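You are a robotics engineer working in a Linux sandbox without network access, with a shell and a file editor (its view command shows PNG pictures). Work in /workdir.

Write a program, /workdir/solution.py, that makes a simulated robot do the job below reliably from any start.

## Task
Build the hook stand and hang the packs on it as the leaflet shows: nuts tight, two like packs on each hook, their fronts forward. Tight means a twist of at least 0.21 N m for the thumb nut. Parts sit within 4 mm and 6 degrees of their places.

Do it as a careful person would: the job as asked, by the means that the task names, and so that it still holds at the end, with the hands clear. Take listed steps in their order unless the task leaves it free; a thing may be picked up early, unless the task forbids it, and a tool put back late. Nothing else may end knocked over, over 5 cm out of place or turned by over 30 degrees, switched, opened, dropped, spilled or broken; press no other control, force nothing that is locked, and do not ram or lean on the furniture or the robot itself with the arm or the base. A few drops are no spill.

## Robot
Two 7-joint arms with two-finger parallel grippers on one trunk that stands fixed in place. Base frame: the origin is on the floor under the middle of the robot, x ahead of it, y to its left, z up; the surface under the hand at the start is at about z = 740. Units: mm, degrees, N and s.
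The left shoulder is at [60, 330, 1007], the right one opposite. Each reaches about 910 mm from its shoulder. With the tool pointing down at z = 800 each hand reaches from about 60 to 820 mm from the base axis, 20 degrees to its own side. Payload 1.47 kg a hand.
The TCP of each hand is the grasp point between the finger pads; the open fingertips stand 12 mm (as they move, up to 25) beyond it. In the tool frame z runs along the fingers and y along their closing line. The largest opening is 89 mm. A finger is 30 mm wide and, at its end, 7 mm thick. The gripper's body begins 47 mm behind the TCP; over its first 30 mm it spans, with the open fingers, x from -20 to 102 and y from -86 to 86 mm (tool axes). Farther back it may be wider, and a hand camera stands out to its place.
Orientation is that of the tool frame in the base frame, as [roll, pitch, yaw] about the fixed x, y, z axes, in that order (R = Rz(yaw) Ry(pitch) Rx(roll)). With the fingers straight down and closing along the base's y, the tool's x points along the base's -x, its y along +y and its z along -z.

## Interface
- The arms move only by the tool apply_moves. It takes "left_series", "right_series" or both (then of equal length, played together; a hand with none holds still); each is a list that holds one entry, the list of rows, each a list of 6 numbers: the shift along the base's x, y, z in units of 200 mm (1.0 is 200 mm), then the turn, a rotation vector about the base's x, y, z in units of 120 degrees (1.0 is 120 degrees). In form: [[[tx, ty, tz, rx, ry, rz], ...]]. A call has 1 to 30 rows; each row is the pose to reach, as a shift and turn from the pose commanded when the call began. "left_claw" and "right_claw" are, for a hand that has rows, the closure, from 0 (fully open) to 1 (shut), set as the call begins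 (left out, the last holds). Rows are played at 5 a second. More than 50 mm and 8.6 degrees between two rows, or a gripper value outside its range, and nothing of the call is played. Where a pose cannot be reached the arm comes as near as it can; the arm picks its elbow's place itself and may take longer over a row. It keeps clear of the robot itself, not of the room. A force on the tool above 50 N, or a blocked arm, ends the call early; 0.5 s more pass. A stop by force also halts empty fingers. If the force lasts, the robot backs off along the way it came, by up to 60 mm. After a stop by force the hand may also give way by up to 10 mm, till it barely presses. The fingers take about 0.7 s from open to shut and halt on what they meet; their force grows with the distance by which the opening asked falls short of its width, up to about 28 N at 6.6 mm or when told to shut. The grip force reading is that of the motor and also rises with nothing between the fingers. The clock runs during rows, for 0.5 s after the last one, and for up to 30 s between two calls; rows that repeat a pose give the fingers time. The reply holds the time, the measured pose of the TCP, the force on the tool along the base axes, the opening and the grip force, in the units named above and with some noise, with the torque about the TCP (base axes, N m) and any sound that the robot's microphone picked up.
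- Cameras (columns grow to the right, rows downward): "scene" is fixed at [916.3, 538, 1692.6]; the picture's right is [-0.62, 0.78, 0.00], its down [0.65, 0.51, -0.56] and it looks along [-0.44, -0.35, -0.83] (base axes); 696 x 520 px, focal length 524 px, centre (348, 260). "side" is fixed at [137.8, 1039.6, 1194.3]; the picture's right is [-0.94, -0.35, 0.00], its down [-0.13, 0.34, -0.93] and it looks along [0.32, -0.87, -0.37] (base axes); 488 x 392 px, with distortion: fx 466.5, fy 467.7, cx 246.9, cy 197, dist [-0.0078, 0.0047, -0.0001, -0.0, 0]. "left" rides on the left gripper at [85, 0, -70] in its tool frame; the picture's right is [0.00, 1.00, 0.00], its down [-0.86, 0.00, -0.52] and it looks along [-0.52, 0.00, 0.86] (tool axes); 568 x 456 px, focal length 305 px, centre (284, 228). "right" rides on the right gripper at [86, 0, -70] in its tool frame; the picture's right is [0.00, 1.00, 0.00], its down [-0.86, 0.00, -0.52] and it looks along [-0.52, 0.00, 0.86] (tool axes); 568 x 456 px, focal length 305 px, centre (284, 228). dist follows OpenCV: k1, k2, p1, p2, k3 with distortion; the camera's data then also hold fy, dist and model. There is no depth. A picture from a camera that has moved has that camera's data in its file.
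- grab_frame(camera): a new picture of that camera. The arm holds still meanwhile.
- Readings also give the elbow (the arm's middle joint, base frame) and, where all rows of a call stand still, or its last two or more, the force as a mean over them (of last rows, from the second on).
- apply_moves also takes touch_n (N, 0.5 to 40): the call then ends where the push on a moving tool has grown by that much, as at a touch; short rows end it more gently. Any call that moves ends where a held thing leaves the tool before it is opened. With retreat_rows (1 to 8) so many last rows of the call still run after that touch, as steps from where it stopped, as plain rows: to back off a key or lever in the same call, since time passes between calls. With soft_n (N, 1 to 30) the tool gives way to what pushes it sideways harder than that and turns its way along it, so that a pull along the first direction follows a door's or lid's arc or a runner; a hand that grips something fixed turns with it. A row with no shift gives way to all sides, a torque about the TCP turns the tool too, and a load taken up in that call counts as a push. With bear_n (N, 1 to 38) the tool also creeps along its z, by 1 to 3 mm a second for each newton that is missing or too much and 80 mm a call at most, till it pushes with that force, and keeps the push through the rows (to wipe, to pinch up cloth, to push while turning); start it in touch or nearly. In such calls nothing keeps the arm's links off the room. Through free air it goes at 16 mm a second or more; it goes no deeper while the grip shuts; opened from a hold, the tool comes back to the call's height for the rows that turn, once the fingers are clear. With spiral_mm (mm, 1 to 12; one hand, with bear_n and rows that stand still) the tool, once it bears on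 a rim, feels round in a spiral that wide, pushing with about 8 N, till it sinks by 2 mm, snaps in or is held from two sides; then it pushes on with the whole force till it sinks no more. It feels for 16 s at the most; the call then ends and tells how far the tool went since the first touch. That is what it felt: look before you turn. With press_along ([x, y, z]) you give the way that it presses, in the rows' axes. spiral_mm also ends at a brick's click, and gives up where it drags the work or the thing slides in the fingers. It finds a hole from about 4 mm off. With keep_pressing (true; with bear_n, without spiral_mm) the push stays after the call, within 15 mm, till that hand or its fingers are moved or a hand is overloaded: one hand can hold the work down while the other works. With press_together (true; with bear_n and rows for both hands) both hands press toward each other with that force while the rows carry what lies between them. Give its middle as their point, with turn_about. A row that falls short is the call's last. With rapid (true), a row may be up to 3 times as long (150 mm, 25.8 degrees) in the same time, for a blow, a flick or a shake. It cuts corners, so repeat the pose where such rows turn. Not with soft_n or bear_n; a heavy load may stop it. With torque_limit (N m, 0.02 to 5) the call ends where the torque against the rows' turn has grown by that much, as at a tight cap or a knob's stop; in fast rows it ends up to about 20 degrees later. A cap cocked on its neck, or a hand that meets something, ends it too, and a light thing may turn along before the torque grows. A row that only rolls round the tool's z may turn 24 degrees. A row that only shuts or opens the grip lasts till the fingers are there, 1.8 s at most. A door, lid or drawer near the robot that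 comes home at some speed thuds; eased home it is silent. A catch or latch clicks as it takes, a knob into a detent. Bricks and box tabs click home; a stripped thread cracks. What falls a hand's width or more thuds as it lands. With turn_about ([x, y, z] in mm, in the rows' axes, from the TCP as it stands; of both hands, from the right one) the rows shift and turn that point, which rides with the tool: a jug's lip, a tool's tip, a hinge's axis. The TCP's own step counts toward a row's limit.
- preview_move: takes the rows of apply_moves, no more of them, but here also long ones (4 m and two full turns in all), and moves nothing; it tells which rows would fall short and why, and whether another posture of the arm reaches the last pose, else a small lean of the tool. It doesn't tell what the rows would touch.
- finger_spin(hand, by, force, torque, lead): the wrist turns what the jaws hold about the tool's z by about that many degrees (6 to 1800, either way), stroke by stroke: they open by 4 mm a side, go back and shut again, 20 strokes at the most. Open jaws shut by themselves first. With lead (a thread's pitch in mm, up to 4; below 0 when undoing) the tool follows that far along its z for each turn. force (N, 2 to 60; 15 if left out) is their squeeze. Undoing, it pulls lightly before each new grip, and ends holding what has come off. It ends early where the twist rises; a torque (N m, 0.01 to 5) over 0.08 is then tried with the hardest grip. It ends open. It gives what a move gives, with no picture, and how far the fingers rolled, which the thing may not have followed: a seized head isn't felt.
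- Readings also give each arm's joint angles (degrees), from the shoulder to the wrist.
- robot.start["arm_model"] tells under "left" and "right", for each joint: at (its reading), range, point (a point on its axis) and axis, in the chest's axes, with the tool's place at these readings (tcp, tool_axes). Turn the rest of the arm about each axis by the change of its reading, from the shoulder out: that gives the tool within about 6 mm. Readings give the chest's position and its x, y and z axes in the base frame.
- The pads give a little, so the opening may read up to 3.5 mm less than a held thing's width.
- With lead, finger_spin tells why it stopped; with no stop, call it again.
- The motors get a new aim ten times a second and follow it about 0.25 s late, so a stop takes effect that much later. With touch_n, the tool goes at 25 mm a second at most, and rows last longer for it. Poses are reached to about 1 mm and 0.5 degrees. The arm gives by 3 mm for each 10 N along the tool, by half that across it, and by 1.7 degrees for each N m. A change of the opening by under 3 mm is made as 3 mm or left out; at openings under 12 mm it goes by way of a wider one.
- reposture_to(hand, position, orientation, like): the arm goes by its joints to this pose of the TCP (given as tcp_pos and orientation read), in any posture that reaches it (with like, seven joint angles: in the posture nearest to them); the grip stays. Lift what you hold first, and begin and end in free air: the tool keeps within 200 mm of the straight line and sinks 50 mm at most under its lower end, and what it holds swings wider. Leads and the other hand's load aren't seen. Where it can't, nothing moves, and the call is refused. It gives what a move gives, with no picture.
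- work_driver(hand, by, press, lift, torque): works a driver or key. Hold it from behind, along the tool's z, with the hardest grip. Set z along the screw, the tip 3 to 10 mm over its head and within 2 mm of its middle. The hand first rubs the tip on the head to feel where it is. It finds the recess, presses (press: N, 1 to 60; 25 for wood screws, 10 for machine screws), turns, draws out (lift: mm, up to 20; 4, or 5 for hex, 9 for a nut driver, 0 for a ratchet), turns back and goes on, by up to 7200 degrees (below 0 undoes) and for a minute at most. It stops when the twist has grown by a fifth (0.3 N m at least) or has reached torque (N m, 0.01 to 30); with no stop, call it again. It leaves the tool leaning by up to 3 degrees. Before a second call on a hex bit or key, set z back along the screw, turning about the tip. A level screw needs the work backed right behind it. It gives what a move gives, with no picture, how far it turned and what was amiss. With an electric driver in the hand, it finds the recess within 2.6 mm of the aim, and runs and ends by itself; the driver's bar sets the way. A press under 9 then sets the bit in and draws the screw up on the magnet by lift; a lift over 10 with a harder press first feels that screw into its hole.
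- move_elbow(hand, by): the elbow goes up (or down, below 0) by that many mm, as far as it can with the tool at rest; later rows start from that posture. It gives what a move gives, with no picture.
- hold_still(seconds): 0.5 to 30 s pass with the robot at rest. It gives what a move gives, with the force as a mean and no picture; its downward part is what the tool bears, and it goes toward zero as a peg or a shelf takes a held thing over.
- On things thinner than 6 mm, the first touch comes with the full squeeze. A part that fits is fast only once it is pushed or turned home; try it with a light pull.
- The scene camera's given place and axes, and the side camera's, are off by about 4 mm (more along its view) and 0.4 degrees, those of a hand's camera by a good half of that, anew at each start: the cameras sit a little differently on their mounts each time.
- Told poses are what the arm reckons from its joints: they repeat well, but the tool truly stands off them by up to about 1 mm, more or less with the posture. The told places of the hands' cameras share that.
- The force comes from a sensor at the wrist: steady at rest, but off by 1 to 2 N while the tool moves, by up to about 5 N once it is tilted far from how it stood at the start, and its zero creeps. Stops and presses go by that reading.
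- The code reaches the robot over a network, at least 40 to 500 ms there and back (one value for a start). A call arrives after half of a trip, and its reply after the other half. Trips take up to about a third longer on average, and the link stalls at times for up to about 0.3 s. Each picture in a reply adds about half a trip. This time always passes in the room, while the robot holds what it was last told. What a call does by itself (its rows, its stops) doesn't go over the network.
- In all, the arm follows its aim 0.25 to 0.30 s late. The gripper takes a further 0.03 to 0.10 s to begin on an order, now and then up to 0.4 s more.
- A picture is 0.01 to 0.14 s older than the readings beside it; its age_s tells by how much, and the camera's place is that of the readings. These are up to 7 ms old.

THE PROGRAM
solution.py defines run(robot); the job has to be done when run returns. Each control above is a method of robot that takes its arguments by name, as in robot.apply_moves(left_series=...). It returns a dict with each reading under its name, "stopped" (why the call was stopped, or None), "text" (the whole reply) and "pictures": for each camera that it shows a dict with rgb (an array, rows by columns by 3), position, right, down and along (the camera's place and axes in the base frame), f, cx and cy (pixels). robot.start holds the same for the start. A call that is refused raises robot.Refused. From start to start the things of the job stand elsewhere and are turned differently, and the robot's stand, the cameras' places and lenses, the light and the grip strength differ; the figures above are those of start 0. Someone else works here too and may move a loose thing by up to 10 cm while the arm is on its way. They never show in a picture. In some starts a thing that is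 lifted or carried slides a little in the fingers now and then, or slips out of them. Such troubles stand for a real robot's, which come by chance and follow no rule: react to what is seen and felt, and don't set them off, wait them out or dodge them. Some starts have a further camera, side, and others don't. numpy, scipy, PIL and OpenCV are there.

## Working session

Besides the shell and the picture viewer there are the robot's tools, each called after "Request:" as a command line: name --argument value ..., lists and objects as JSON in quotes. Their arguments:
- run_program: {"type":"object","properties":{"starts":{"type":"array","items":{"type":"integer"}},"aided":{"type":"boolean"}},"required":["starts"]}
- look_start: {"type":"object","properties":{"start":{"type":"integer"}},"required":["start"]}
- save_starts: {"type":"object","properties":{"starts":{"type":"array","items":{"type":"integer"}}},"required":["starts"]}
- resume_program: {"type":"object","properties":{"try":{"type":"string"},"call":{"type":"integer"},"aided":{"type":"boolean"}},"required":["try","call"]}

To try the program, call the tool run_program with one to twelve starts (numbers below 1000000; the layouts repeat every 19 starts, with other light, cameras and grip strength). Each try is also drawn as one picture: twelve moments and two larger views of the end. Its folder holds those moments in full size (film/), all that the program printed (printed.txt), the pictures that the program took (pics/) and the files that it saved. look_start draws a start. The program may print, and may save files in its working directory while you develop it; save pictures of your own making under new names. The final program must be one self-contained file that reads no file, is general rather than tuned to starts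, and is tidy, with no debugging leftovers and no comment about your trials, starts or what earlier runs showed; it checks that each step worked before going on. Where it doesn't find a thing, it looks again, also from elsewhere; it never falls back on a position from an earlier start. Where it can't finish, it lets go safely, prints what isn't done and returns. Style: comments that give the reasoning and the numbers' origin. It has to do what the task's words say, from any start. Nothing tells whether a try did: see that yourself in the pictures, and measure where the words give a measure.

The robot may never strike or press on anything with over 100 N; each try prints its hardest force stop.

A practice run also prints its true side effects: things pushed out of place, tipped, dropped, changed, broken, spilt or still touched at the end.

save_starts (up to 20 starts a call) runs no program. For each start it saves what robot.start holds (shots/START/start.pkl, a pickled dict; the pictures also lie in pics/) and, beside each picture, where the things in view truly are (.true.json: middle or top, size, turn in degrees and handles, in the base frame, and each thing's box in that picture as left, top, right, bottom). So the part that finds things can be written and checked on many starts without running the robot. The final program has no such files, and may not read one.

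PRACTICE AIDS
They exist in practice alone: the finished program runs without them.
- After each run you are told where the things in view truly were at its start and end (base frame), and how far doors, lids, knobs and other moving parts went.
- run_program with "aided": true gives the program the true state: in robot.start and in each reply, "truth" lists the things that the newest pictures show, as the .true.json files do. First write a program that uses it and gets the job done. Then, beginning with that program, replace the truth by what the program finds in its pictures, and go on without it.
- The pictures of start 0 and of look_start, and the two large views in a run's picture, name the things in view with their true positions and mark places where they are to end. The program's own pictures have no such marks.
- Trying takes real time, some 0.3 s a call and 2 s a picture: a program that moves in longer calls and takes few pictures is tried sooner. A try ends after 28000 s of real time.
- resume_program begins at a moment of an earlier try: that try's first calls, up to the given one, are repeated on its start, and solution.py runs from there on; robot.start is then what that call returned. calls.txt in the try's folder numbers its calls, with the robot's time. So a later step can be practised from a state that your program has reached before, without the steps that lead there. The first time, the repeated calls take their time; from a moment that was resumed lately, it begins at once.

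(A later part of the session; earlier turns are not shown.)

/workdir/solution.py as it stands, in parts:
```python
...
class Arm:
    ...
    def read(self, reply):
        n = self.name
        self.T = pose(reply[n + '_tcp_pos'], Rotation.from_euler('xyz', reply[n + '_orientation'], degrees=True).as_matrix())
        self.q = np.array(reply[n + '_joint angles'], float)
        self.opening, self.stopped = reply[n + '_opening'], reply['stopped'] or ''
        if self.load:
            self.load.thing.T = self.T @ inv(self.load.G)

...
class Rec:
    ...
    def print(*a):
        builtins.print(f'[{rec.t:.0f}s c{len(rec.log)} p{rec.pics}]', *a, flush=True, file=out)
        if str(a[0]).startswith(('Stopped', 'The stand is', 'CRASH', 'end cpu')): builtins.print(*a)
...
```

Request:
run_program --starts '[399,400,402,403,404,405,406,407,408,409,411,417]' --aided false

```text
start 399: the program ran to its end; ended at 1459 s after 655 calls; force stops 0; side effects: none; picture: runs/031_start399/film.png
truly, at the start (base frame, mm): hook stand base middle [447.0, 38.0, 759.0], turned -94.0 degrees; square post middle [555.0, 450.0, 827.0], turned -90.0 degrees; square post middle [555.0, 380.0, 827.0], turned -90.0 degrees; crossbar middle [303.0, 8.0, 752.0], turned 83.0 degrees; saddle hook middle [394.0, 506.0, 756.0], turned 62.0 degrees; hair tie pack middle [524.0, -310.0, 789.0], turned -88.0 degrees; hair tie pack middle [579.0, -237.0, 789.0], turned -169.0 degrees; saddle hook middle [275.0, 373.0, 787.0], turned 128.0 degrees; hair clip pack middle [408.0, -336.0, 789.0], turned -56.0 degrees; hair clip pack middle [305.0, -235.0, 789.0], turned -17.0 degrees; saddle hook middle [615.0, 546.0, 756.0], turned -179.0 degrees; shower cap pack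 middle [380.0, -403.0, 789.0], turned 156.0 degrees; shower cap pack middle [618.0, 102.0, 789.0], turned -51.0 degrees; saddle hook middle [341.0, 254.0, 756.0], turned 88.0 degrees; hair net pack middle [657.0, -403.0, 789.0], turned 173.0 degrees; hair net pack middle [448.0, -199.0, 789.0], turned -28.0 degrees
truly, at the end (base frame, mm): hook stand base middle [447.0, 38.0, 759.0], turned -94.0 degrees; square post middle [481.0, -111.0, 826.0], turned -97.0 degrees; square post middle [503.0, 180.0, 826.0], turned -97.0 degrees; crossbar middle [492.0, 33.0, 887.0], turned 86.0 degrees; saddle hook middle [463.0, 134.0, 890.0], turned -94.0 degrees; hair tie pack middle [436.0, 137.0, 841.0], turned -94.0 degrees; hair tie pack middle [478.0, 133.0, 842.0], turned -94.0 degrees; saddle hook middle [448.0, -63.0, 890.0], turned -94.0 degrees; hair clip pack middle [433.0, 71.0, 841.0], turned -94.0 degrees; hair clip pack middle [473.0, 68.0, 842.0], turned -94.0 degrees; saddle hook middle [458.0, 69.0, 890.0], turned -94.0 degrees; shower cap pack middle [426.0, 5.0, 841.0], turned -94.0 degrees; shower cap pack middle [469.0, 2.0, 842.0], turned -95.0 degrees; saddle hook middle [453.0, 3.0, 890.0], turned -94.0 degrees; hair net pack middle [422.0, -62.0, 841.0], turned -94.0 degrees; hair net pack middle [463.0, -65.0, 842.0], turned -94.0 degrees
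The stand is built and all packs hang on it.
end cpu 168

start 400: the program ran to its end; ended at 1575 s after 666 calls; force stops 0; side effects: none; picture: runs/031_start400/film.png
truly, at the start (base frame, mm): hook stand base middle [566.0, -35.0, 759.0], turned -92.0 degrees; square post middle [605.0, 350.0, 827.0], turned -90.0 degrees; square post middle [605.0, 280.0, 827.0], turned -90.0 degrees; crossbar middle [330.0, -95.0, 752.0], turned -94.0 degrees; saddle hook middle [671.0, 157.0, 756.0], turned 171.0 degrees; hair tie pack middle [570.0, -260.0, 789.0], turned 33.0 degrees; hair tie pack middle [387.0, -356.0, 789.0], turned 85.0 degrees; saddle hook middle [548.0, 444.0, 756.0], turned -178.0 degrees; hair clip pack middle [688.0, -146.0, 789.0], turned -99.0 degrees; hair clip pack middle [483.0, -244.0, 789.0], turned -42.0 degrees; saddle hook middle [730.0, 328.0, 756.0], turned 101.0 degrees; shower cap pack middle [627.0, -356.0, 789.0], turned -102.0 degrees; shower cap pack middle [431.0, -156.0, 789.0], turned 2.0 degrees; saddle hook middle [409.0, 260.0, 764.0], turned -145.0 degrees; hair net pack middle [676.0, -248.0, 789.0], turned 171.0 degrees; hair net pack middle [379.0, -494.0, 789.0], turned 29.0 degrees
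truly, at the end (base frame, mm): hook stand base middle [566.0, -35.0, 759.0], turned -92.0 degrees; square post middle [615.0, 110.0, 826.0], turned -95.0 degrees; square post middle [606.0, -182.0, 826.0], turned -94.0 degrees; crossbar middle [611.0, -37.0, 887.0], turned -91.0 degrees; saddle hook middle [572.0, -135.0, 890.0], turned -91.0 degrees; hair tie pack middle [551.0, 64.0, 841.0], turned -92.0 degrees; hair tie pack middle [591.0, 63.0, 842.0], turned -92.0 degrees; saddle hook middle [575.0, -3.0, 890.0], turned -91.0 degrees; hair clip pack middle [548.0, -2.0, 841.0], turned -91.0 degrees; hair clip pack middle [590.0, -3.0, 842.0], turned -91.0 degrees; saddle hook middle [577.0, 64.0, 890.0], turned -91.0 degrees; shower cap pack middle [588.0, -69.0, 842.0], turned -92.0 degrees; shower cap pack middle [547.0, -68.0, 841.0], turned -91.0 degrees; saddle hook middle [574.0, -69.0, 890.0], turned -91.0 degrees; hair net pack middle [545.0, -134.0, 841.0], turned -92.0 degrees; hair net pack middle [585.0, -135.0, 842.0], turned -92.0 degrees
The stand is built and all packs hang on it.
end cpu 213

start 402: the program ran to its end; ended at 1598 s after 683 calls; force stops 0; side effects: none; picture: runs/031_start402/film.png
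truly, at the start (base frame, mm): hook stand base middle [430.0, -61.0, 759.0], turned -93.0 degrees; square post middle [555.0, 350.0, 827.0], turned -90.0 degrees; square post middle [555.0, 280.0, 827.0], turned -90.0 degrees; crossbar middle [318.0, -61.0, 752.0], turned -91.0 degrees; saddle hook middle [276.0, 31.0, 756.0], turned -6.0 degrees; hair tie pack middle [556.0, -397.0, 789.0], turned 131.0 degrees; hair tie pack middle [491.0, -334.0, 789.0], turned 126.0 degrees; saddle hook middle [325.0, 183.0, 764.0], turned 23.0 degrees; hair clip pack middle [605.0, -473.0, 789.0], turned -172.0 degrees; hair clip pack middle [564.0, -63.0, 789.0], turned -107.0 degrees; saddle hook middle [604.0, 13.0, 756.0], turned 86.0 degrees; shower cap pack middle [453.0, -437.0, 789.0], turned 80.0 degrees; shower cap pack middle [262.0, -175.0, 789.0], turned -50.0 degrees; saddle hook middle [523.0, 413.0, 756.0], turned -90.0 degrees; hair net pack middle [388.0, -312.0, 789.0], turned 141.0 degrees; hair net pack middle [599.0, -128.0, 789.0], turned 21.0 degrees
truly, at the end (base frame, mm): hook stand base middle [430.0, -61.0, 759.0], turned -93.0 degrees; square post middle [483.0, 82.0, 826.0], turned -95.0 degrees; square post middle [467.0, -209.0, 826.0], turned 175.0 degrees; crossbar middle [475.0, -63.0, 887.0], turned -93.0 degrees; saddle hook middle [444.0, 37.0, 890.0], turned -93.0 degrees; hair tie pack middle [419.0, 38.0, 841.0], turned -92.0 degrees; hair tie pack middle [460.0, 36.0, 842.0], turned -93.0 degrees; saddle hook middle [441.0, -30.0, 890.0], turned -93.0 degrees; hair clip pack middle [414.0, -28.0, 841.0], turned -93.0 degrees; hair clip pack middle [455.0, -31.0, 842.0], turned -93.0 degrees; saddle hook middle [433.0, -160.0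, 890.0], turned -93.0 degrees; shower cap pack middle [453.0, -96.0, 842.0], turned -93.0 degrees; shower cap pack middle [412.0, -93.0, 841.0], turned -94.0 degrees; saddle hook middle [437.0, -95.0, 890.0], turned -93.0 degrees; hair net pack middle [409.0, -159.0, 841.0], turned -93.0 degrees; hair net pack middle [449.0, -161.0, 842.0], turned -93.0 degrees
The stand is built and all packs hang on it.
end cpu 234

start 403: the program ran to its end; ended at 1544 s after 715 calls; force stops 0; side effects: none; picture: runs/031_start403/film.png
truly, at the start (base frame, mm): hook stand base middle [615.0, -40.0, 759.0], turned -90.0 degrees; square post middle [705.0, 350.0, 827.0], turned -90.0 degrees; square post middle [705.0, 280.0, 827.0], turned -90.0 degrees; crossbar middle [517.0, -2.0, 752.0], turned -91.0 degrees; saddle hook middle [647.0, 425.0, 756.0], turned 136.0 degrees; hair tie pack middle [653.0, -353.0, 789.0], turned 166.0 degrees; hair tie pack middle [741.0, -462.0, 789.0], turned 164.0 degrees; saddle hook middle [409.0, 289.0, 756.0], turned -147.0 degrees; hair clip pack middle [534.0, -324.0, 789.0], turned 123.0 degrees; hair clip pack middle [438.0, -172.0, 789.0], turned -120.0 degrees; saddle hook middle [733.0, 99.0, 756.0], turned -8.0 degrees; shower cap pack middle [461.0, -527.0, 789.0], turned 18.0 degrees; shower cap pack middle [709.0, -277.0, 789.0], turned 165.0 degrees; saddle hook middle [754.0, -32.0, 756.0], turned 81.0 degrees; hair net pack middle [646.0, -422.0, 789.0], turned -62.0 degrees; hair net pack middle [624.0, -252.0, 789.0], turned 137.0 degrees
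truly, at the end (base frame, mm): hook stand base middle [615.0, -40.0, 759.0], turned -90.0 degrees; square post middle [660.0, 106.0, 826.0], turned -93.0 degrees; square post middle [660.0, -186.0, 826.0], turned -93.0 degrees; crossbar middle [660.0, -39.0, 887.0], turned -90.0 degrees; saddle hook middle [623.0, -7.0, 890.0], turned -90.0 degrees; hair tie pack middle [638.0, 59.0, 842.0], turned -90.0 degrees; hair tie pack middle [597.0, 59.0, 841.0], turned -90.0 degrees; saddle hook middle [623.0, 59.0, 890.0], turned -90.0 degrees; hair clip pack middle [596.0, -7.0, 841.0], turned -90.0 degrees; hair clip pack middle [639.0, -7.0, 842.0], turned -90.0 degrees; saddle hook middle [624.0, -72.0, 890.0], turned -90.0 degrees; shower cap pack middle [597.0, -73.0, 841.0], turned -90.0 degrees; shower cap pack middle [639.0, -73.0, 842.0], turned -90.0 degrees; saddle hook middle [624.0, -138.0, 890.0], turned -90.0 degrees; hair net pack middle [638.0, -138.0, 842.0], turned -90.0 degrees; hair net pack middle [598.0, -138.0, 841.0], turned -89.0 degrees
The stand is built and all packs hang on it.
end cpu 256

start 404: the program ran to its end; ended at 1393 s after 612 calls; force stops 0; side effects: none; picture: runs/031_start404/film.png
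truly, at the start (base frame, mm): hook stand base middle [462.0, 30.0, 759.0], turned -89.0 degrees; square post middle [555.0, 400.0, 827.0], turned -90.0 degrees; square post middle [555.0, 330.0, 827.0], turned -90.0 degrees; crossbar middle [340.0, -48.0, 752.0], turned -85.0 degrees; saddle hook middle [440.0, 403.0, 764.0], turned -115.0 degrees; hair tie pack middle [364.0, -436.0, 789.0], turned -152.0 degrees; hair tie pack middle [343.0, -252.0, 789.0], turned 75.0 degrees; saddle hook middle [397.0, 303.0, 764.0], turned 103.0 degrees; hair clip pack middle [467.0, -259.0, 789.0], turned 92.0 degrees; hair clip pack middle [279.0, -149.0, 789.0], turned 121.0 degrees; saddle hook middle [260.0, 232.0, 756.0], turned -174.0 degrees; shower cap pack middle [443.0, -199.0, 789.0], turned 166.0 degrees; shower cap pack middle [400.0, -323.0, 789.0], turned 124.0 degrees; saddle hook middle [524.0, 507.0, 756.0], turned -125.0 degrees; hair net pack middle [527.0, -241.0, 789.0], turned 93.0 degrees; hair net pack middle [596.0, -2.0, 789.0], turned 106.0 degrees
truly, at the end (base frame, mm): hook stand base middle [462.0, 30.0, 759.0], turned -89.0 degrees; square post middle [510.0, -115.0, 826.0], turned 179.0 degrees; square post middle [503.0, 177.0, 826.0], turned -91.0 degrees; crossbar middle [507.0, 31.0, 887.0], turned -89.0 degrees; saddle hook middle [472.0, -4.0, 890.0], turned -89.0 degrees; hair tie pack middle [442.0, 128.0, 841.0], turned -88.0 degrees; hair tie pack middle [484.0, 129.0, 842.0], turned -89.0 degrees; saddle hook middle [470.0, 62.0, 890.0], turned -89.0 degrees; hair clip pack middle [443.0, 61.0, 841.0], turned -88.0 degrees; hair clip pack middle [485.0, 62.0, 842.0], turned -89.0 degrees; saddle hook middle [473.0, -69.0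, 890.0], turned -89.0 degrees; shower cap pack middle [487.0, -3.0, 842.0], turned -89.0 degrees; shower cap pack middle [445.0, -4.0, 841.0], turned -88.0 degrees; saddle hook middle [468.0, 129.0, 890.0], turned -89.0 degrees; hair net pack middle [446.0, -69.0, 841.0], turned -88.0 degrees; hair net pack middle [487.0, -68.0, 842.0], turned -89.0 degrees
The stand is built and all packs hang on it.
end cpu 171

start 405: the program ran to its end; ended at 1607 s after 649 calls; force stops 0; side effects: none; picture: runs/031_start405/film.png
truly, at the start (base frame, mm): hook stand base middle [468.0, -75.0, 759.0], turned -93.0 degrees; square post middle [555.0, 300.0, 827.0], turned -90.0 degrees; square post middle [555.0, 230.0, 827.0], turned -90.0 degrees; crossbar middle [365.0, -44.0, 752.0], turned -91.0 degrees; saddle hook middle [632.0, 128.0, 756.0], turned -40.0 degrees; hair tie pack middle [337.0, -276.0, 789.0], turned 142.0 degrees; hair tie pack middle [483.0, -473.0, 789.0], turned 165.0 degrees; saddle hook middle [301.0, 331.0, 764.0], turned -163.0 degrees; hair clip pack middle [380.0, -430.0, 789.0], turned -7.0 degrees; hair clip pack middle [632.0, -278.0, 789.0], turned 1.0 degrees; saddle hook middle [384.0, 200.0, 772.0], turned -90.0 degrees; shower cap pack middle [591.0, -449.0, 789.0], turned 16.0 degrees; shower cap pack middle [518.0, -283.0, 789.0], turned -136.0 degrees; saddle hook middle [269.0, 182.0, 756.0], turned -10.0 degrees; hair net pack middle [591.0, -366.0, 789.0], turned -49.0 degrees; hair net pack middle [337.0, -512.0, 789.0], turned 142.0 degrees
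truly, at the end (base frame, mm): hook stand base middle [468.0, -75.0, 759.0], turned -93.0 degrees; square post middle [519.0, 68.0, 826.0], turned -94.0 degrees; square post middle [505.0, -223.0, 826.0], turned 175.0 degrees; crossbar middle [512.0, -77.0, 887.0], turned -92.0 degrees; saddle hook middle [474.0, -108.0, 890.0], turned -92.0 degrees; hair tie pack middle [495.0, 24.0, 842.0], turned -93.0 degrees; hair tie pack middle [453.0, 26.0, 841.0], turned -93.0 degrees; saddle hook middle [471.0, -174.0, 890.0], turned -92.0 degrees; hair clip pack middle [454.0, -41.0, 841.0], turned -92.0 degrees; hair clip pack middle [492.0, -43.0, 842.0], turned -93.0 degrees; saddle hook middle [480.0, 25.0, 890.0], turned -92.0 degrees; shower cap pack middle [490.0, -109.0, 842.0], turned -92.0 degrees; shower cap pack middle [448.0, -107.0, 841.0], turned -92.0 degrees; saddle hook middle [477.0, -42.0, 890.0], turned -92.0 degrees; hair net pack middle [487.0, -174.0, 842.0], turned -93.0 degrees; hair net pack middle [447.0, -173.0, 841.0], turned -91.0 degrees
The stand is built and all packs hang on it.
end cpu 189

start 406: the program ran to its end; ended at 1813 s after 759 calls; force stops 0; side effects: none; picture: runs/031_start406/film.png
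truly, at the start (base frame, mm): hook stand base middle [544.0, -77.0, 759.0], turned -86.0 degrees; square post middle [655.0, 300.0, 827.0], turned -90.0 degrees; square post middle [655.0, 230.0, 827.0], turned -90.0 degrees; crossbar middle [407.0, -91.0, 752.0], turned -80.0 degrees; saddle hook middle [734.0, 260.0, 756.0], turned 80.0 degrees; hair tie pack middle [521.0, -401.0, 789.0], turned -126.0 degrees; hair tie pack middle [503.0, -502.0, 789.0], turned -114.0 degrees; saddle hook middle [455.0, 177.0, 764.0], turned 15.0 degrees; hair clip pack middle [718.0, -381.0, 789.0], turned 109.0 degrees; hair clip pack middle [732.0, -265.0, 789.0], turned -5.0 degrees; saddle hook middle [672.0, 391.0, 756.0], turned -152.0 degrees; shower cap pack middle [453.0, -413.0, 789.0], turned -171.0 degrees; shower cap pack middle [711.0, -82.0, 789.0], turned 73.0 degrees; saddle hook middle [732.0, 100.0, 756.0], turned 177.0 degrees; hair net pack middle [715.0, -155.0, 789.0], turned 143.0 degrees; hair net pack middle [605.0, -307.0, 789.0], turned 174.0 degrees
truly, at the end (base frame, mm): hook stand base middle [544.0, -77.0, 759.0], turned -86.0 degrees; square post middle [598.0, -220.0, 826.0], turned -179.0 degrees; square post middle [580.0, 72.0, 826.0], turned -89.0 degrees; crossbar middle [590.0, -75.0, 887.0], turned -86.0 degrees; saddle hook middle [560.0, -176.0, 890.0], turned -86.0 degrees; hair tie pack middle [521.0, 20.0, 841.0], turned -87.0 degrees; hair tie pack middle [564.0, 23.0, 842.0], turned -87.0 degrees; saddle hook middle [547.0, 21.0, 890.0], turned -86.0 degrees; hair clip pack middle [524.0, -45.0, 841.0], turned -86.0 degrees; hair clip pack middle [566.0, -43.0, 842.0], turned -86.0 degrees; saddle hook middle [555.0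, -111.0, 890.0], turned -86.0 degrees; shower cap pack middle [571.0, -110.0, 842.0], turned -86.0 degrees; shower cap pack middle [528.0, -112.0, 841.0], turned -86.0 degrees; saddle hook middle [551.0, -44.0, 890.0], turned -86.0 degrees; hair net pack middle [533.0, -177.0, 841.0], turned -86.0 degrees; hair net pack middle [574.0, -175.0, 842.0], turned -86.0 degrees
The stand is built and all packs hang on it.
end cpu 323

start 407: the program ran to its end; ended at 1717 s after 785 calls; force stops 0; side effects: none; picture: runs/031_start407/film.png
truly, at the start (base frame, mm): hook stand base middle [438.0, -18.0, 759.0], turned -91.0 degrees; square post middle [505.0, 350.0, 827.0], turned -90.0 degrees; square post middle [505.0, 280.0, 827.0], turned -90.0 degrees; crossbar middle [256.0, 78.0, 752.0], turned -76.0 degrees; saddle hook middle [426.0, 262.0, 764.0], turned 115.0 degrees; hair tie pack middle [544.0, -224.0, 789.0], turned 56.0 degrees; hair tie pack middle [256.0, -464.0, 789.0], turned 143.0 degrees; saddle hook middle [318.0, 328.0, 764.0], turned -134.0 degrees; hair clip pack middle [599.0, -420.0, 789.0], turned 6.0 degrees; hair clip pack middle [366.0, -388.0, 789.0], turned 173.0 degrees; saddle hook middle [428.0, 364.0, 764.0], turned 5.0 degrees; shower cap pack middle [428.0, -287.0, 789.0], turned -96.0 degrees; shower cap pack middle [332.0, -320.0, 789.0], turned -108.0 degrees; saddle hook middle [556.0, -31.0, 756.0], turned -4.0 degrees; hair net pack middle [308.0, -116.0, 789.0], turned -57.0 degrees; hair net pack middle [342.0, -499.0, 789.0], turned 61.0 degrees
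truly, at the end (base frame, mm): hook stand base middle [438.0, -18.0, 759.0], turned -91.0 degrees; square post middle [484.0, 128.0, 826.0], turned -3.0 degrees; square post middle [481.0, -164.0, 826.0], turned -93.0 degrees; crossbar middle [483.0, -18.0, 887.0], turned -90.0 degrees; saddle hook middle [446.0, -118.0, 890.0], turned -90.0 degrees; hair tie pack middle [462.0, 80.0, 842.0], turned -90.0 degrees; hair tie pack middle [421.0, 81.0, 841.0], turned -90.0 degrees; saddle hook middle [446.0, -51.0, 890.0], turned -90.0 degrees; hair clip pack middle [420.0, 14.0, 841.0], turned -91.0 degrees; hair clip pack middle [462.0, 14.0, 842.0], turned -91.0 degrees; saddle hook middle [447.0, 14.0, 890.0], turned -90.0 degrees; shower cap pack middle [462.0, -51.0, 842.0], turned -90.0 degrees; shower cap pack middle [420.0, -51.0, 841.0], turned -90.0 degrees; saddle hook middle [447.0, 80.0, 890.0], turned -90.0 degrees; hair net pack middle [461.0, -118.0, 842.0], turned -90.0 degrees; hair net pack middle [421.0, -117.0, 841.0], turned -90.0 degrees
The stand is built and all packs hang on it.
end cpu 283

start 408: the program ran to its end; ended at 2025 s after 823 calls; force stops 0; side effects: none; picture: runs/031_start408/film.png
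truly, at the start (base frame, mm): hook stand base middle [585.0, -105.0, 759.0], turned 65.0 degrees; square post middle [655.0, 300.0, 827.0], turned -90.0 degrees; square post middle [655.0, 230.0, 827.0], turned -90.0 degrees; crossbar middle [410.0, -81.0, 752.0], turned -90.0 degrees; saddle hook middle [516.0, 330.0, 764.0], turned 95.0 degrees; hair tie pack middle [589.0, -373.0, 789.0], turned 118.0 degrees; hair tie pack middle [488.0, -426.0, 789.0], turned 176.0 degrees; saddle hook middle [391.0, 271.0, 764.0], turned -34.0 degrees; hair clip pack middle [522.0, -592.0, 789.0], turned -92.0 degrees; hair clip pack middle [525.0, -485.0, 789.0], turned -32.0 degrees; saddle hook middle [743.0, 200.0, 756.0], turned -15.0 degrees; shower cap pack middle [490.0, -361.0, 789.0], turned -107.0 degrees; shower cap pack middle [361.0, -490.0, 789.0], turned 124.0 degrees; saddle hook middle [463.0, 113.0, 758.0], turned -104.0 degrees; hair net pack middle [740.0, -539.0, 789.0], turned 103.0 degrees; hair net pack middle [794.0, -364.0, 789.0], turned 89.0 degrees
truly, at the end (base frame, mm): hook stand base middle [585.0, -105.0, 759.0], turned 65.0 degrees; square post middle [483.0, -218.0, 826.0], turned -116.0 degrees; square post middle [605.0, 47.0, 826.0], turned -118.0 degrees; crossbar middle [544.0, -86.0, 887.0], turned -114.0 degrees; saddle hook middle [619.0, -10.0, 890.0], turned 66.0 degrees; hair tie pack middle [522.0, -185.0, 842.0], turned 66.0 degrees; hair tie pack middle [561.0, -202.0, 841.0], turned 65.0 degrees; saddle hook middle [537.0, -191.0, 890.0], turned 66.0 degrees; hair clip pack middle [587.0, -141.0, 841.0], turned 66.0 degrees; hair clip pack middle [550.0, -124.0, 842.0], turned 65.0 degrees; saddle hook middle [564.0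, -130.0, 890.0], turned 66.0 degrees; shower cap pack middle [578.0, -64.0, 842.0], turned 66.0 degrees; shower cap pack middle [616.0, -82.0, 841.0], turned 66.0 degrees; saddle hook middle [591.0, -70.0, 890.0], turned 66.0 degrees; hair net pack middle [643.0, -21.0, 841.0], turned 66.0 degrees; hair net pack middle [606.0, -4.0, 842.0], turned 65.0 degrees
The stand is built and all packs hang on it.
end cpu 361

start 409: the program ran to its end; ended at 1650 s after 708 calls; force stops 0; side effects: none; picture: runs/031_start409/film.png
truly, at the start (base frame, mm): hook stand base middle [515.0, -90.0, 759.0], turned -90.0 degrees; square post middle [605.0, 300.0, 827.0], turned -90.0 degrees; square post middle [605.0, 230.0, 827.0], turned -90.0 degrees; crossbar middle [364.0, -75.0, 752.0], turned 104.0 degrees; saddle hook middle [493.0, 405.0, 756.0], turned -105.0 degrees; hair tie pack middle [589.0, -469.0, 789.0], turned 81.0 degrees; hair tie pack middle [383.0, -426.0, 789.0], turned -41.0 degrees; saddle hook middle [438.0, 213.0, 764.0], turned 27.0 degrees; hair clip pack middle [619.0, -368.0, 789.0], turned -62.0 degrees; hair clip pack middle [628.0, -263.0, 789.0], turned -36.0 degrees; saddle hook middle [705.0, 216.0, 756.0], turned -180.0 degrees; shower cap pack middle [523.0, -564.0, 789.0], turned 18.0 degrees; shower cap pack middle [413.0, -518.0, 789.0], turned -100.0 degrees; saddle hook middle [647.0, -91.0, 756.0], turned 89.0 degrees; hair net pack middle [412.0, -626.0, 789.0], turned -21.0 degrees; hair net pack middle [662.0, -481.0, 789.0], turned -14.0 degrees
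truly, at the end (base frame, mm): hook stand base middle [515.0, -90.0, 759.0], turned -90.0 degrees; square post middle [560.0, 56.0, 826.0], turned -93.0 degrees; square post middle [560.0, -235.0, 826.0], turned 178.0 degrees; crossbar middle [560.0, -89.0, 887.0], turned 90.0 degrees; saddle hook middle [524.0, -123.0, 890.0], turned -90.0 degrees; hair tie pack middle [496.0, 10.0, 841.0], turned -90.0 degrees; hair tie pack middle [538.0, 10.0, 842.0], turned -90.0 degrees; saddle hook middle [523.0, 10.0, 890.0], turned -90.0 degrees; hair clip pack middle [538.0, -56.0, 842.0], turned -90.0 degrees; hair clip pack middle [494.0, -56.0, 841.0], turned -90.0 degrees; saddle hook middle [523.0, -56.0, 890.0], turned -90.0 degrees; shower cap pack middle [496.0, -123.0, 841.0], turned -90.0 degrees; shower cap pack middle [539.0, -123.0, 842.0], turned -90.0 degrees; saddle hook middle [524.0, -188.0, 890.0], turned -90.0 degrees; hair net pack middle [497.0, -188.0, 841.0], turned -90.0 degrees; hair net pack middle [539.0, -188.0, 842.0], turned -90.0 degrees
The stand is built and all packs hang on it.
end cpu 242

start 411: the program ran to its end; ended at 1985 s after 848 calls; force stops 0; side effects: none; picture: runs/031_start411/film.png
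truly, at the start (base frame, mm): hook stand base middle [696.0, -66.0, 759.0], turned 110.0 degrees; square post middle [705.0, 300.0, 827.0], turned -90.0 degrees; square post middle [705.0, 230.0, 827.0], turned -90.0 degrees; crossbar middle [419.0, 35.0, 752.0], turned -95.0 degrees; saddle hook middle [780.0, 264.0, 756.0], turned 18.0 degrees; hair tie pack middle [482.0, -273.0, 789.0], turned -148.0 degrees; hair tie pack middle [609.0, -472.0, 789.0], turned -28.0 degrees; saddle hook middle [605.0, 228.0, 764.0], turned -147.0 degrees; hair clip pack middle [452.0, -374.0, 789.0], turned -107.0 degrees; hair clip pack middle [663.0, -287.0, 789.0], turned -177.0 degrees; saddle hook middle [492.0, 274.0, 764.0], turned -178.0 degrees; shower cap pack middle [715.0, -606.0, 789.0], turned 104.0 degrees; shower cap pack middle [489.0, -222.0, 789.0], turned 0.0 degrees; saddle hook middle [514.0, -119.0, 756.0], turned -140.0 degrees; hair net pack middle [766.0, -431.0, 789.0], turned -87.0 degrees; hair net pack middle [447.0, -612.0, 789.0], turned 57.0 degrees
truly, at the end (base frame, mm): hook stand base middle [696.0, -66.0, 759.0], turned 110.0 degrees; square post middle [703.0, -218.0, 826.0], turned -163.0 degrees; square post middle [605.0, 57.0, 826.0], turned -73.0 degrees; crossbar middle [654.0, -81.0, 887.0], turned -70.0 degrees; saddle hook middle [655.0, 24.0, 890.0], turned 110.0 degrees; hair tie pack middle [707.0, -167.0, 842.0], turned 110.0 degrees; hair tie pack middle [747.0, -153.0, 841.0], turned 110.0 degrees; saddle hook middle [677.0, -38.0, 890.0], turned 110.0 degrees; hair clip pack middle [725.0, -91.0, 841.0], turned 110.0 degrees; hair clip pack middle [685.0, -105.0, 842.0], turned 110.0 degrees; saddle hook middle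 [699.0, -100.0, 890.0], turned 110.0 degrees; shower cap pack middle [705.0, -28.0, 841.0], turned 110.0 degrees; shower cap pack middle [664.0, -43.0, 842.0], turned 110.0 degrees; saddle hook middle [722.0, -162.0, 890.0], turned 110.0 degrees; hair net pack middle [679.0, 33.0, 841.0], turned 110.0 degrees; hair net pack middle [641.0, 19.0, 842.0], turned 110.0 degrees
The stand is built and all packs hang on it.
end cpu 438

start 417: the program ran to its end; ended at 1908 s after 853 calls; force stops 0; side effects: none; picture: runs/031_start417/film.png
truly, at the start (base frame, mm): hook stand base middle [553.0, -72.0, 759.0], turned 131.0 degrees; square post middle [605.0, 300.0, 827.0], turned -90.0 degrees; square post middle [605.0, 230.0, 827.0], turned -90.0 degrees; crossbar middle [365.0, -90.0, 752.0], turned -90.0 degrees; saddle hook middle [450.0, 274.0, 764.0], turned 102.0 degrees; hair tie pack middle [576.0, -384.0, 789.0], turned -136.0 degrees; hair tie pack middle [591.0, -457.0, 789.0], turned 115.0 degrees; saddle hook middle [305.0, 35.0, 756.0], turned -154.0 degrees; hair clip pack middle [380.0, -309.0, 789.0], turned -1.0 degrees; hair clip pack middle [571.0, -310.0, 789.0], turned 134.0 degrees; saddle hook middle [616.0, 170.0, 764.0], turned 63.0 degrees; shower cap pack middle [357.0, -500.0, 789.0], turned -4.0 degrees; shower cap pack middle [426.0, -578.0, 789.0], turned -81.0 degrees; saddle hook middle [569.0, 384.0, 756.0], turned 59.0 degrees; hair net pack middle [465.0, -389.0, 789.0], turned -98.0 degrees; hair net pack middle [687.0, -429.0, 789.0], turned 72.0 degrees
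truly, at the end (base frame, mm): hook stand base middle [553.0, -72.0, 759.0], turned 131.0 degrees; square post middle [423.0, 9.0, 826.0], turned -142.0 degrees; square post middle [615.0, -212.0, 826.0], turned -141.0 degrees; crossbar middle [520.0, -100.0, 887.0], turned -49.0 degrees; saddle hook middle [569.0, -102.0, 890.0], turned 131.0 degrees; hair tie pack middle [632.0, -134.0, 841.0], turned 131.0 degrees; hair tie pack middle [601.0, -161.0, 842.0], turned 131.0 degrees; saddle hook middle [612.0, -151.0, 890.0], turned 131.0 degrees; hair clip pack middle [589.0, -84.0, 841.0], turned 131.0 degrees; hair clip pack middle [558.0, -111.0, 842.0], turned 130.0 degrees; saddle hook middle [526.0, -52.0, 890.0], turned 131.0 degrees; shower cap pack middle [547.0, -34.0, 841.0], turned 131.0 degrees; shower cap pack middle [516.0, -61.0, 842.0], turned 131.0 degrees; saddle hook middle [482.0, -2.0, 890.0], turned 131.0 degrees; hair net pack middle [503.0, 17.0, 841.0], turned 130.0 degrees; hair net pack middle [471.0, -11.0, 842.0], turned 131.0 degrees
The stand is built and all packs hang on it.
end cpu 344
```

```bash
cd /workdir; ls runs | tail -20; for d in runs/031_*; do echo "== $d"; grep -iE "setback|slipped|blocked|DRAG|torque asked" $d/log.txt | cut -c1-200 | head -12; cat $d/printed.txt | tail -5 | cut -c1-300; done
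```

```text
030_start390
030_start391
030_start392
030_start393
030_start394
030_start395
030_start396
030_start397
031_start399
031_start400
031_start402
031_start403
031_start404
031_start405
031_start406
031_start407
031_start408
031_start409
031_start411
031_start417
== runs/031_start399
[455s c184 p44]    stop: finger_spin the twist at the wrist rose to the torque asked for
[662s c216 p50]    stop: finger_spin the twist at the wrist rose to the torque asked for
The stand is built and all packs hang on it.
end cpu 168
== runs/031_start400
[474s c183 p44]    stop: finger_spin the twist at the wrist rose to the torque asked for
[746s c249 p58]    stop: finger_spin the twist at the wrist rose to the torque asked for
The stand is built and all packs hang on it.
end cpu 213
== runs/031_start402
[470s c184 p44]    stop: finger_spin the twist at the wrist rose to the torque asked for
[676s c216 p50]    stop: finger_spin the twist at the wrist rose to the torque asked for
[974s c375 p85] Setback: the pink pack slipped out of the fingers.
[1123s c447 p103] Setback: the yellow pack slipped out of the fingers.
The stand is built and all packs hang on it.
end cpu 234
== runs/031_start403
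[464s c185 p44]    stop: finger_spin the twist at the wrist rose to the torque asked for
[717s c253 p58]    stop: finger_spin the twist at the wrist rose to the torque asked for
The stand is built and all packs hang on it.
end cpu 256
== runs/031_start404
[442s c182 p44]    stop: finger_spin the twist at the wrist rose to the torque asked for
[657s c214 p50]    stop: finger_spin the twist at the wrist rose to the torque asked for
The stand is built and all packs hang on it.
end cpu 171
== runs/031_start405
[509s c187 p45]    stop: finger_spin the twist at the wrist rose to the torque asked for
[728s c226 p53]    stop: finger_spin the twist at the wrist rose to the torque asked for
The stand is built and all packs hang on it.
end cpu 189
== runs/031_start406
[159s c93 p26] Setback: the post slipped out of the fingers.
[605s c239 p59]    stop: finger_spin the twist at the wrist rose to the torque asked for
[882s c307 p73]    stop: finger_spin the twist at the wrist rose to the torque asked for
[1677s c698 p160] Setback: the purple pack slipped out of the fingers.
The stand is built and all packs hang on it.
end cpu 323
== runs/031_start407
[160s c97 p27] Setback: the post is not seen in the fingers as it was taken.
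[216s c124 p32] Setback: the post slipped out of the fingers.
[327s c183 p45] Setback: the post or a neighbour has moved.
[644s c276 p65]    stop: finger_spin the twist at the wrist rose to the torque asked for
[848s c308 p71]    stop: finger_spin the twist at the wrist rose to the torque asked for
[979s c390 p88] Setback: the hook slipped out of the fingers.
[1566s c702 p157] Setback: the blue pack slipped out of the fingers.
The stand is built and all packs hang on it.
end cpu 283
== runs/031_start408
[520s c199 p48]    stop: finger_spin the twist at the wrist rose to the torque asked for
[761s c249 p56]    stop: finger_spin the twist at the wrist rose to the torque asked for
[1112s c434 p96] Setback: the yellow pack slipped out of the fingers.
[1263s c499 p112] Setback: the blue pack slipped out of the fingers.
[1801s c723 p159] Setback: the purple pack slipped out of the fingers.
The stand is built and all packs hang on it.
end cpu 361
== runs/031_start409
[478s c184 p44]    stop: finger_spin the twist at the wrist rose to the torque asked for
[577s c243 p57] Setback: the fingers did not get hold of the nut.
[585s c250 p59] Setback: the nut has to be sought.
[800s c282 p66]    stop: finger_spin the twist at the wrist rose to the torque asked for
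The stand is built and all packs hang on it.
end cpu 242
== runs/031_start411
[261s c119 p31] Setback: the post slipped out of the fingers.
[624s c243 p58]    stop: finger_spin the twist at the wrist rose to the torque asked for
[832s c276 p64]    stop: finger_spin the twist at the wrist rose to the torque asked for
[1133s c436 p98] Setback: the pink pack slipped out of the fingers.
[1823s c773 p169] Setback: no grip brings a part to the place of the front blue pack.
The stand is built and all packs hang on it.
end cpu 438
== runs/031_start417
[550s c232 p57]    stop: finger_spin the twist at the wrist rose to the torque asked for
[792s c292 p69]    stop: finger_spin the twist at the wrist rose to the torque asked for
[1168s c511 p118] Setback: the blue pack slipped out of the fingers.
[1439s c639 p147] Setback: the yellow pack slipped out of the fingers.
The stand is built and all packs hang on it.
end cpu 344
```

```bash
cd /workdir; cat dev/build.sh; bash dev/build.sh; wc solution.py; grep -nE "open\(|pickle|truth|log\.txt|rec\.pkl|start [0-9]|TODO|debug" solution.py | head; python3 -c "import ast;ast.parse(open('solution.py').read());print('ok')"; tail -30 solution.py
```

```text
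#!/bin/bash
# build.sh [extra files]: library + extras -> solution.py
cd /workdir; cat src/[a-z]_*.py > dev/lib.py; cat dev/lib.py "$@" > solution.py
  2666  18582 138048 solution.py
2110:    def in_the_open(self, point):
2153:        where = self.by_the_stand if floor else lambda p: self.on_table(p, colour) and self.in_the_open(p)
ok
                self.examine(arm, thing)

    def open_slots(self):
        return [s for s in self.slots if not (s.thing and s.thing.placed)]

    def build(self):
        for _ in range(3):
            while self.open_slots():
                slot = self.open_slots()[0]
                slot.steps += 1
                slot.troubles += not self.attempt(lambda: self.advance(slot))
                if slot.troubles > PATIENCE or slot.steps > 6 * PATIENCE:
                    raise Trouble(f'the {slot.name} cannot be put in place')
            if self.attempt(self.review) and not self.open_slots():
                return


def run(robot):
    builder = Builder(robot)
    try:
        builder.prepare()
        builder.build()
    except Trouble as trouble:
        print(f'Stopped: {trouble}.')
    builder.lost = []
    for _ in range(3):
        if builder.attempt(builder.park):
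            break
    undone = [s.name for s in builder.slots if s in builder.open_slots() or not s.within()] if builder.slots else ['everything']
    print('Not done: ' + ', '.join(undone) + '.' if undone else 'The stand is built and all packs hang on it.')
```

```bash
cd /workdir; grep -niE "trial|earlier run|practice|aided|batch|layout|tried |start [0-9]|seen in runs|in tests" solution.py | head -20; python3 -m pyflakes solution.py 2>/dev/null | head; sed -n 1,60p solution.py; grep -n "print(" solution.py
```

```text
899:    ranked, tried = sorted(map(laid, orientations(kind, anyhow)), key=lambda r: -r[0]), []
906:    tried = [T for _, T in tried] + [honed(*guess) for guess in tried[:6] if anyhow]
1792:            # What has failed twice is not tried again while there may be another way.
2154:        # Hooks and nuts have one colour, so each dark place is tried as both.
"""Builds the hook stand and hangs the packs on it, in the order of the leaflet's steps.

The hand cameras survey the table. Each thing is found by its colour, and its pose by fitting its shape to the edges
in the pictures. A planner picks the arm, the grip and, where one grip will not do, a place to put the part down in
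between. Each part is measured before it is taken, in the fingers, and again in its place. Whatever has slipped out
or been moved is sought anew, and whatever sits badly is set again.
"""
import itertools

import cv2
import numpy as np
from scipy import ndimage
from scipy.spatial.transform import Rotation

EX, EY, EZ = np.eye(3)


# ---------------------------------------------------------------- poses (4 x 4 matrices, mm, degrees)

def turn(axis, degrees):
    return Rotation.from_rotvec(np.asarray(axis, float) * degrees, degrees=True).as_matrix()


def pose(p=(0, 0, 0), R=None):
    T = np.eye(4)
    T[:3, 3] = p
    if R is not None:
        T[:3, :3] = R
    return T


def flat_pose(x, y, z, yaw):
    return pose((x, y, z), turn(EZ, yaw))


def inv(T):
    return pose(-T[:3, :3].T @ T[:3, 3], T[:3, :3].T)


def carry(T, P):
    """Points of a frame, given in the frame around it."""
    return np.asarray(P, float) @ T[:3, :3].T + T[:3, 3]


def shifted(T, d):
    return pose(T[:3, 3] + d, T[:3, :3])


def turned(T, R, about):
    return pose(about + R @ (T[:3, 3] - about), R @ T[:3, :3])


def rotvec(R):
    return Rotation.from_matrix(R).as_rotvec(degrees=True)


def from_rotvec(v):
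    return Rotation.from_rotvec(v, degrees=True).as_matrix()


2174:        print(f'The {thing} is not where it was.')
2295:        print('The {} sits {:.1f} mm and {:.1f} degrees off its place.'.format(slot.name, *slot.error()))
2622:            print(f'Setback: {trouble}.')
2625:            print(f'Setback: {trouble}.')
2660:        print(f'Stopped: {trouble}.')
2666:    print('Not done: ' + ', '.join(undone) + '.' if undone else 'The stand is built and all packs hang on it.')
```

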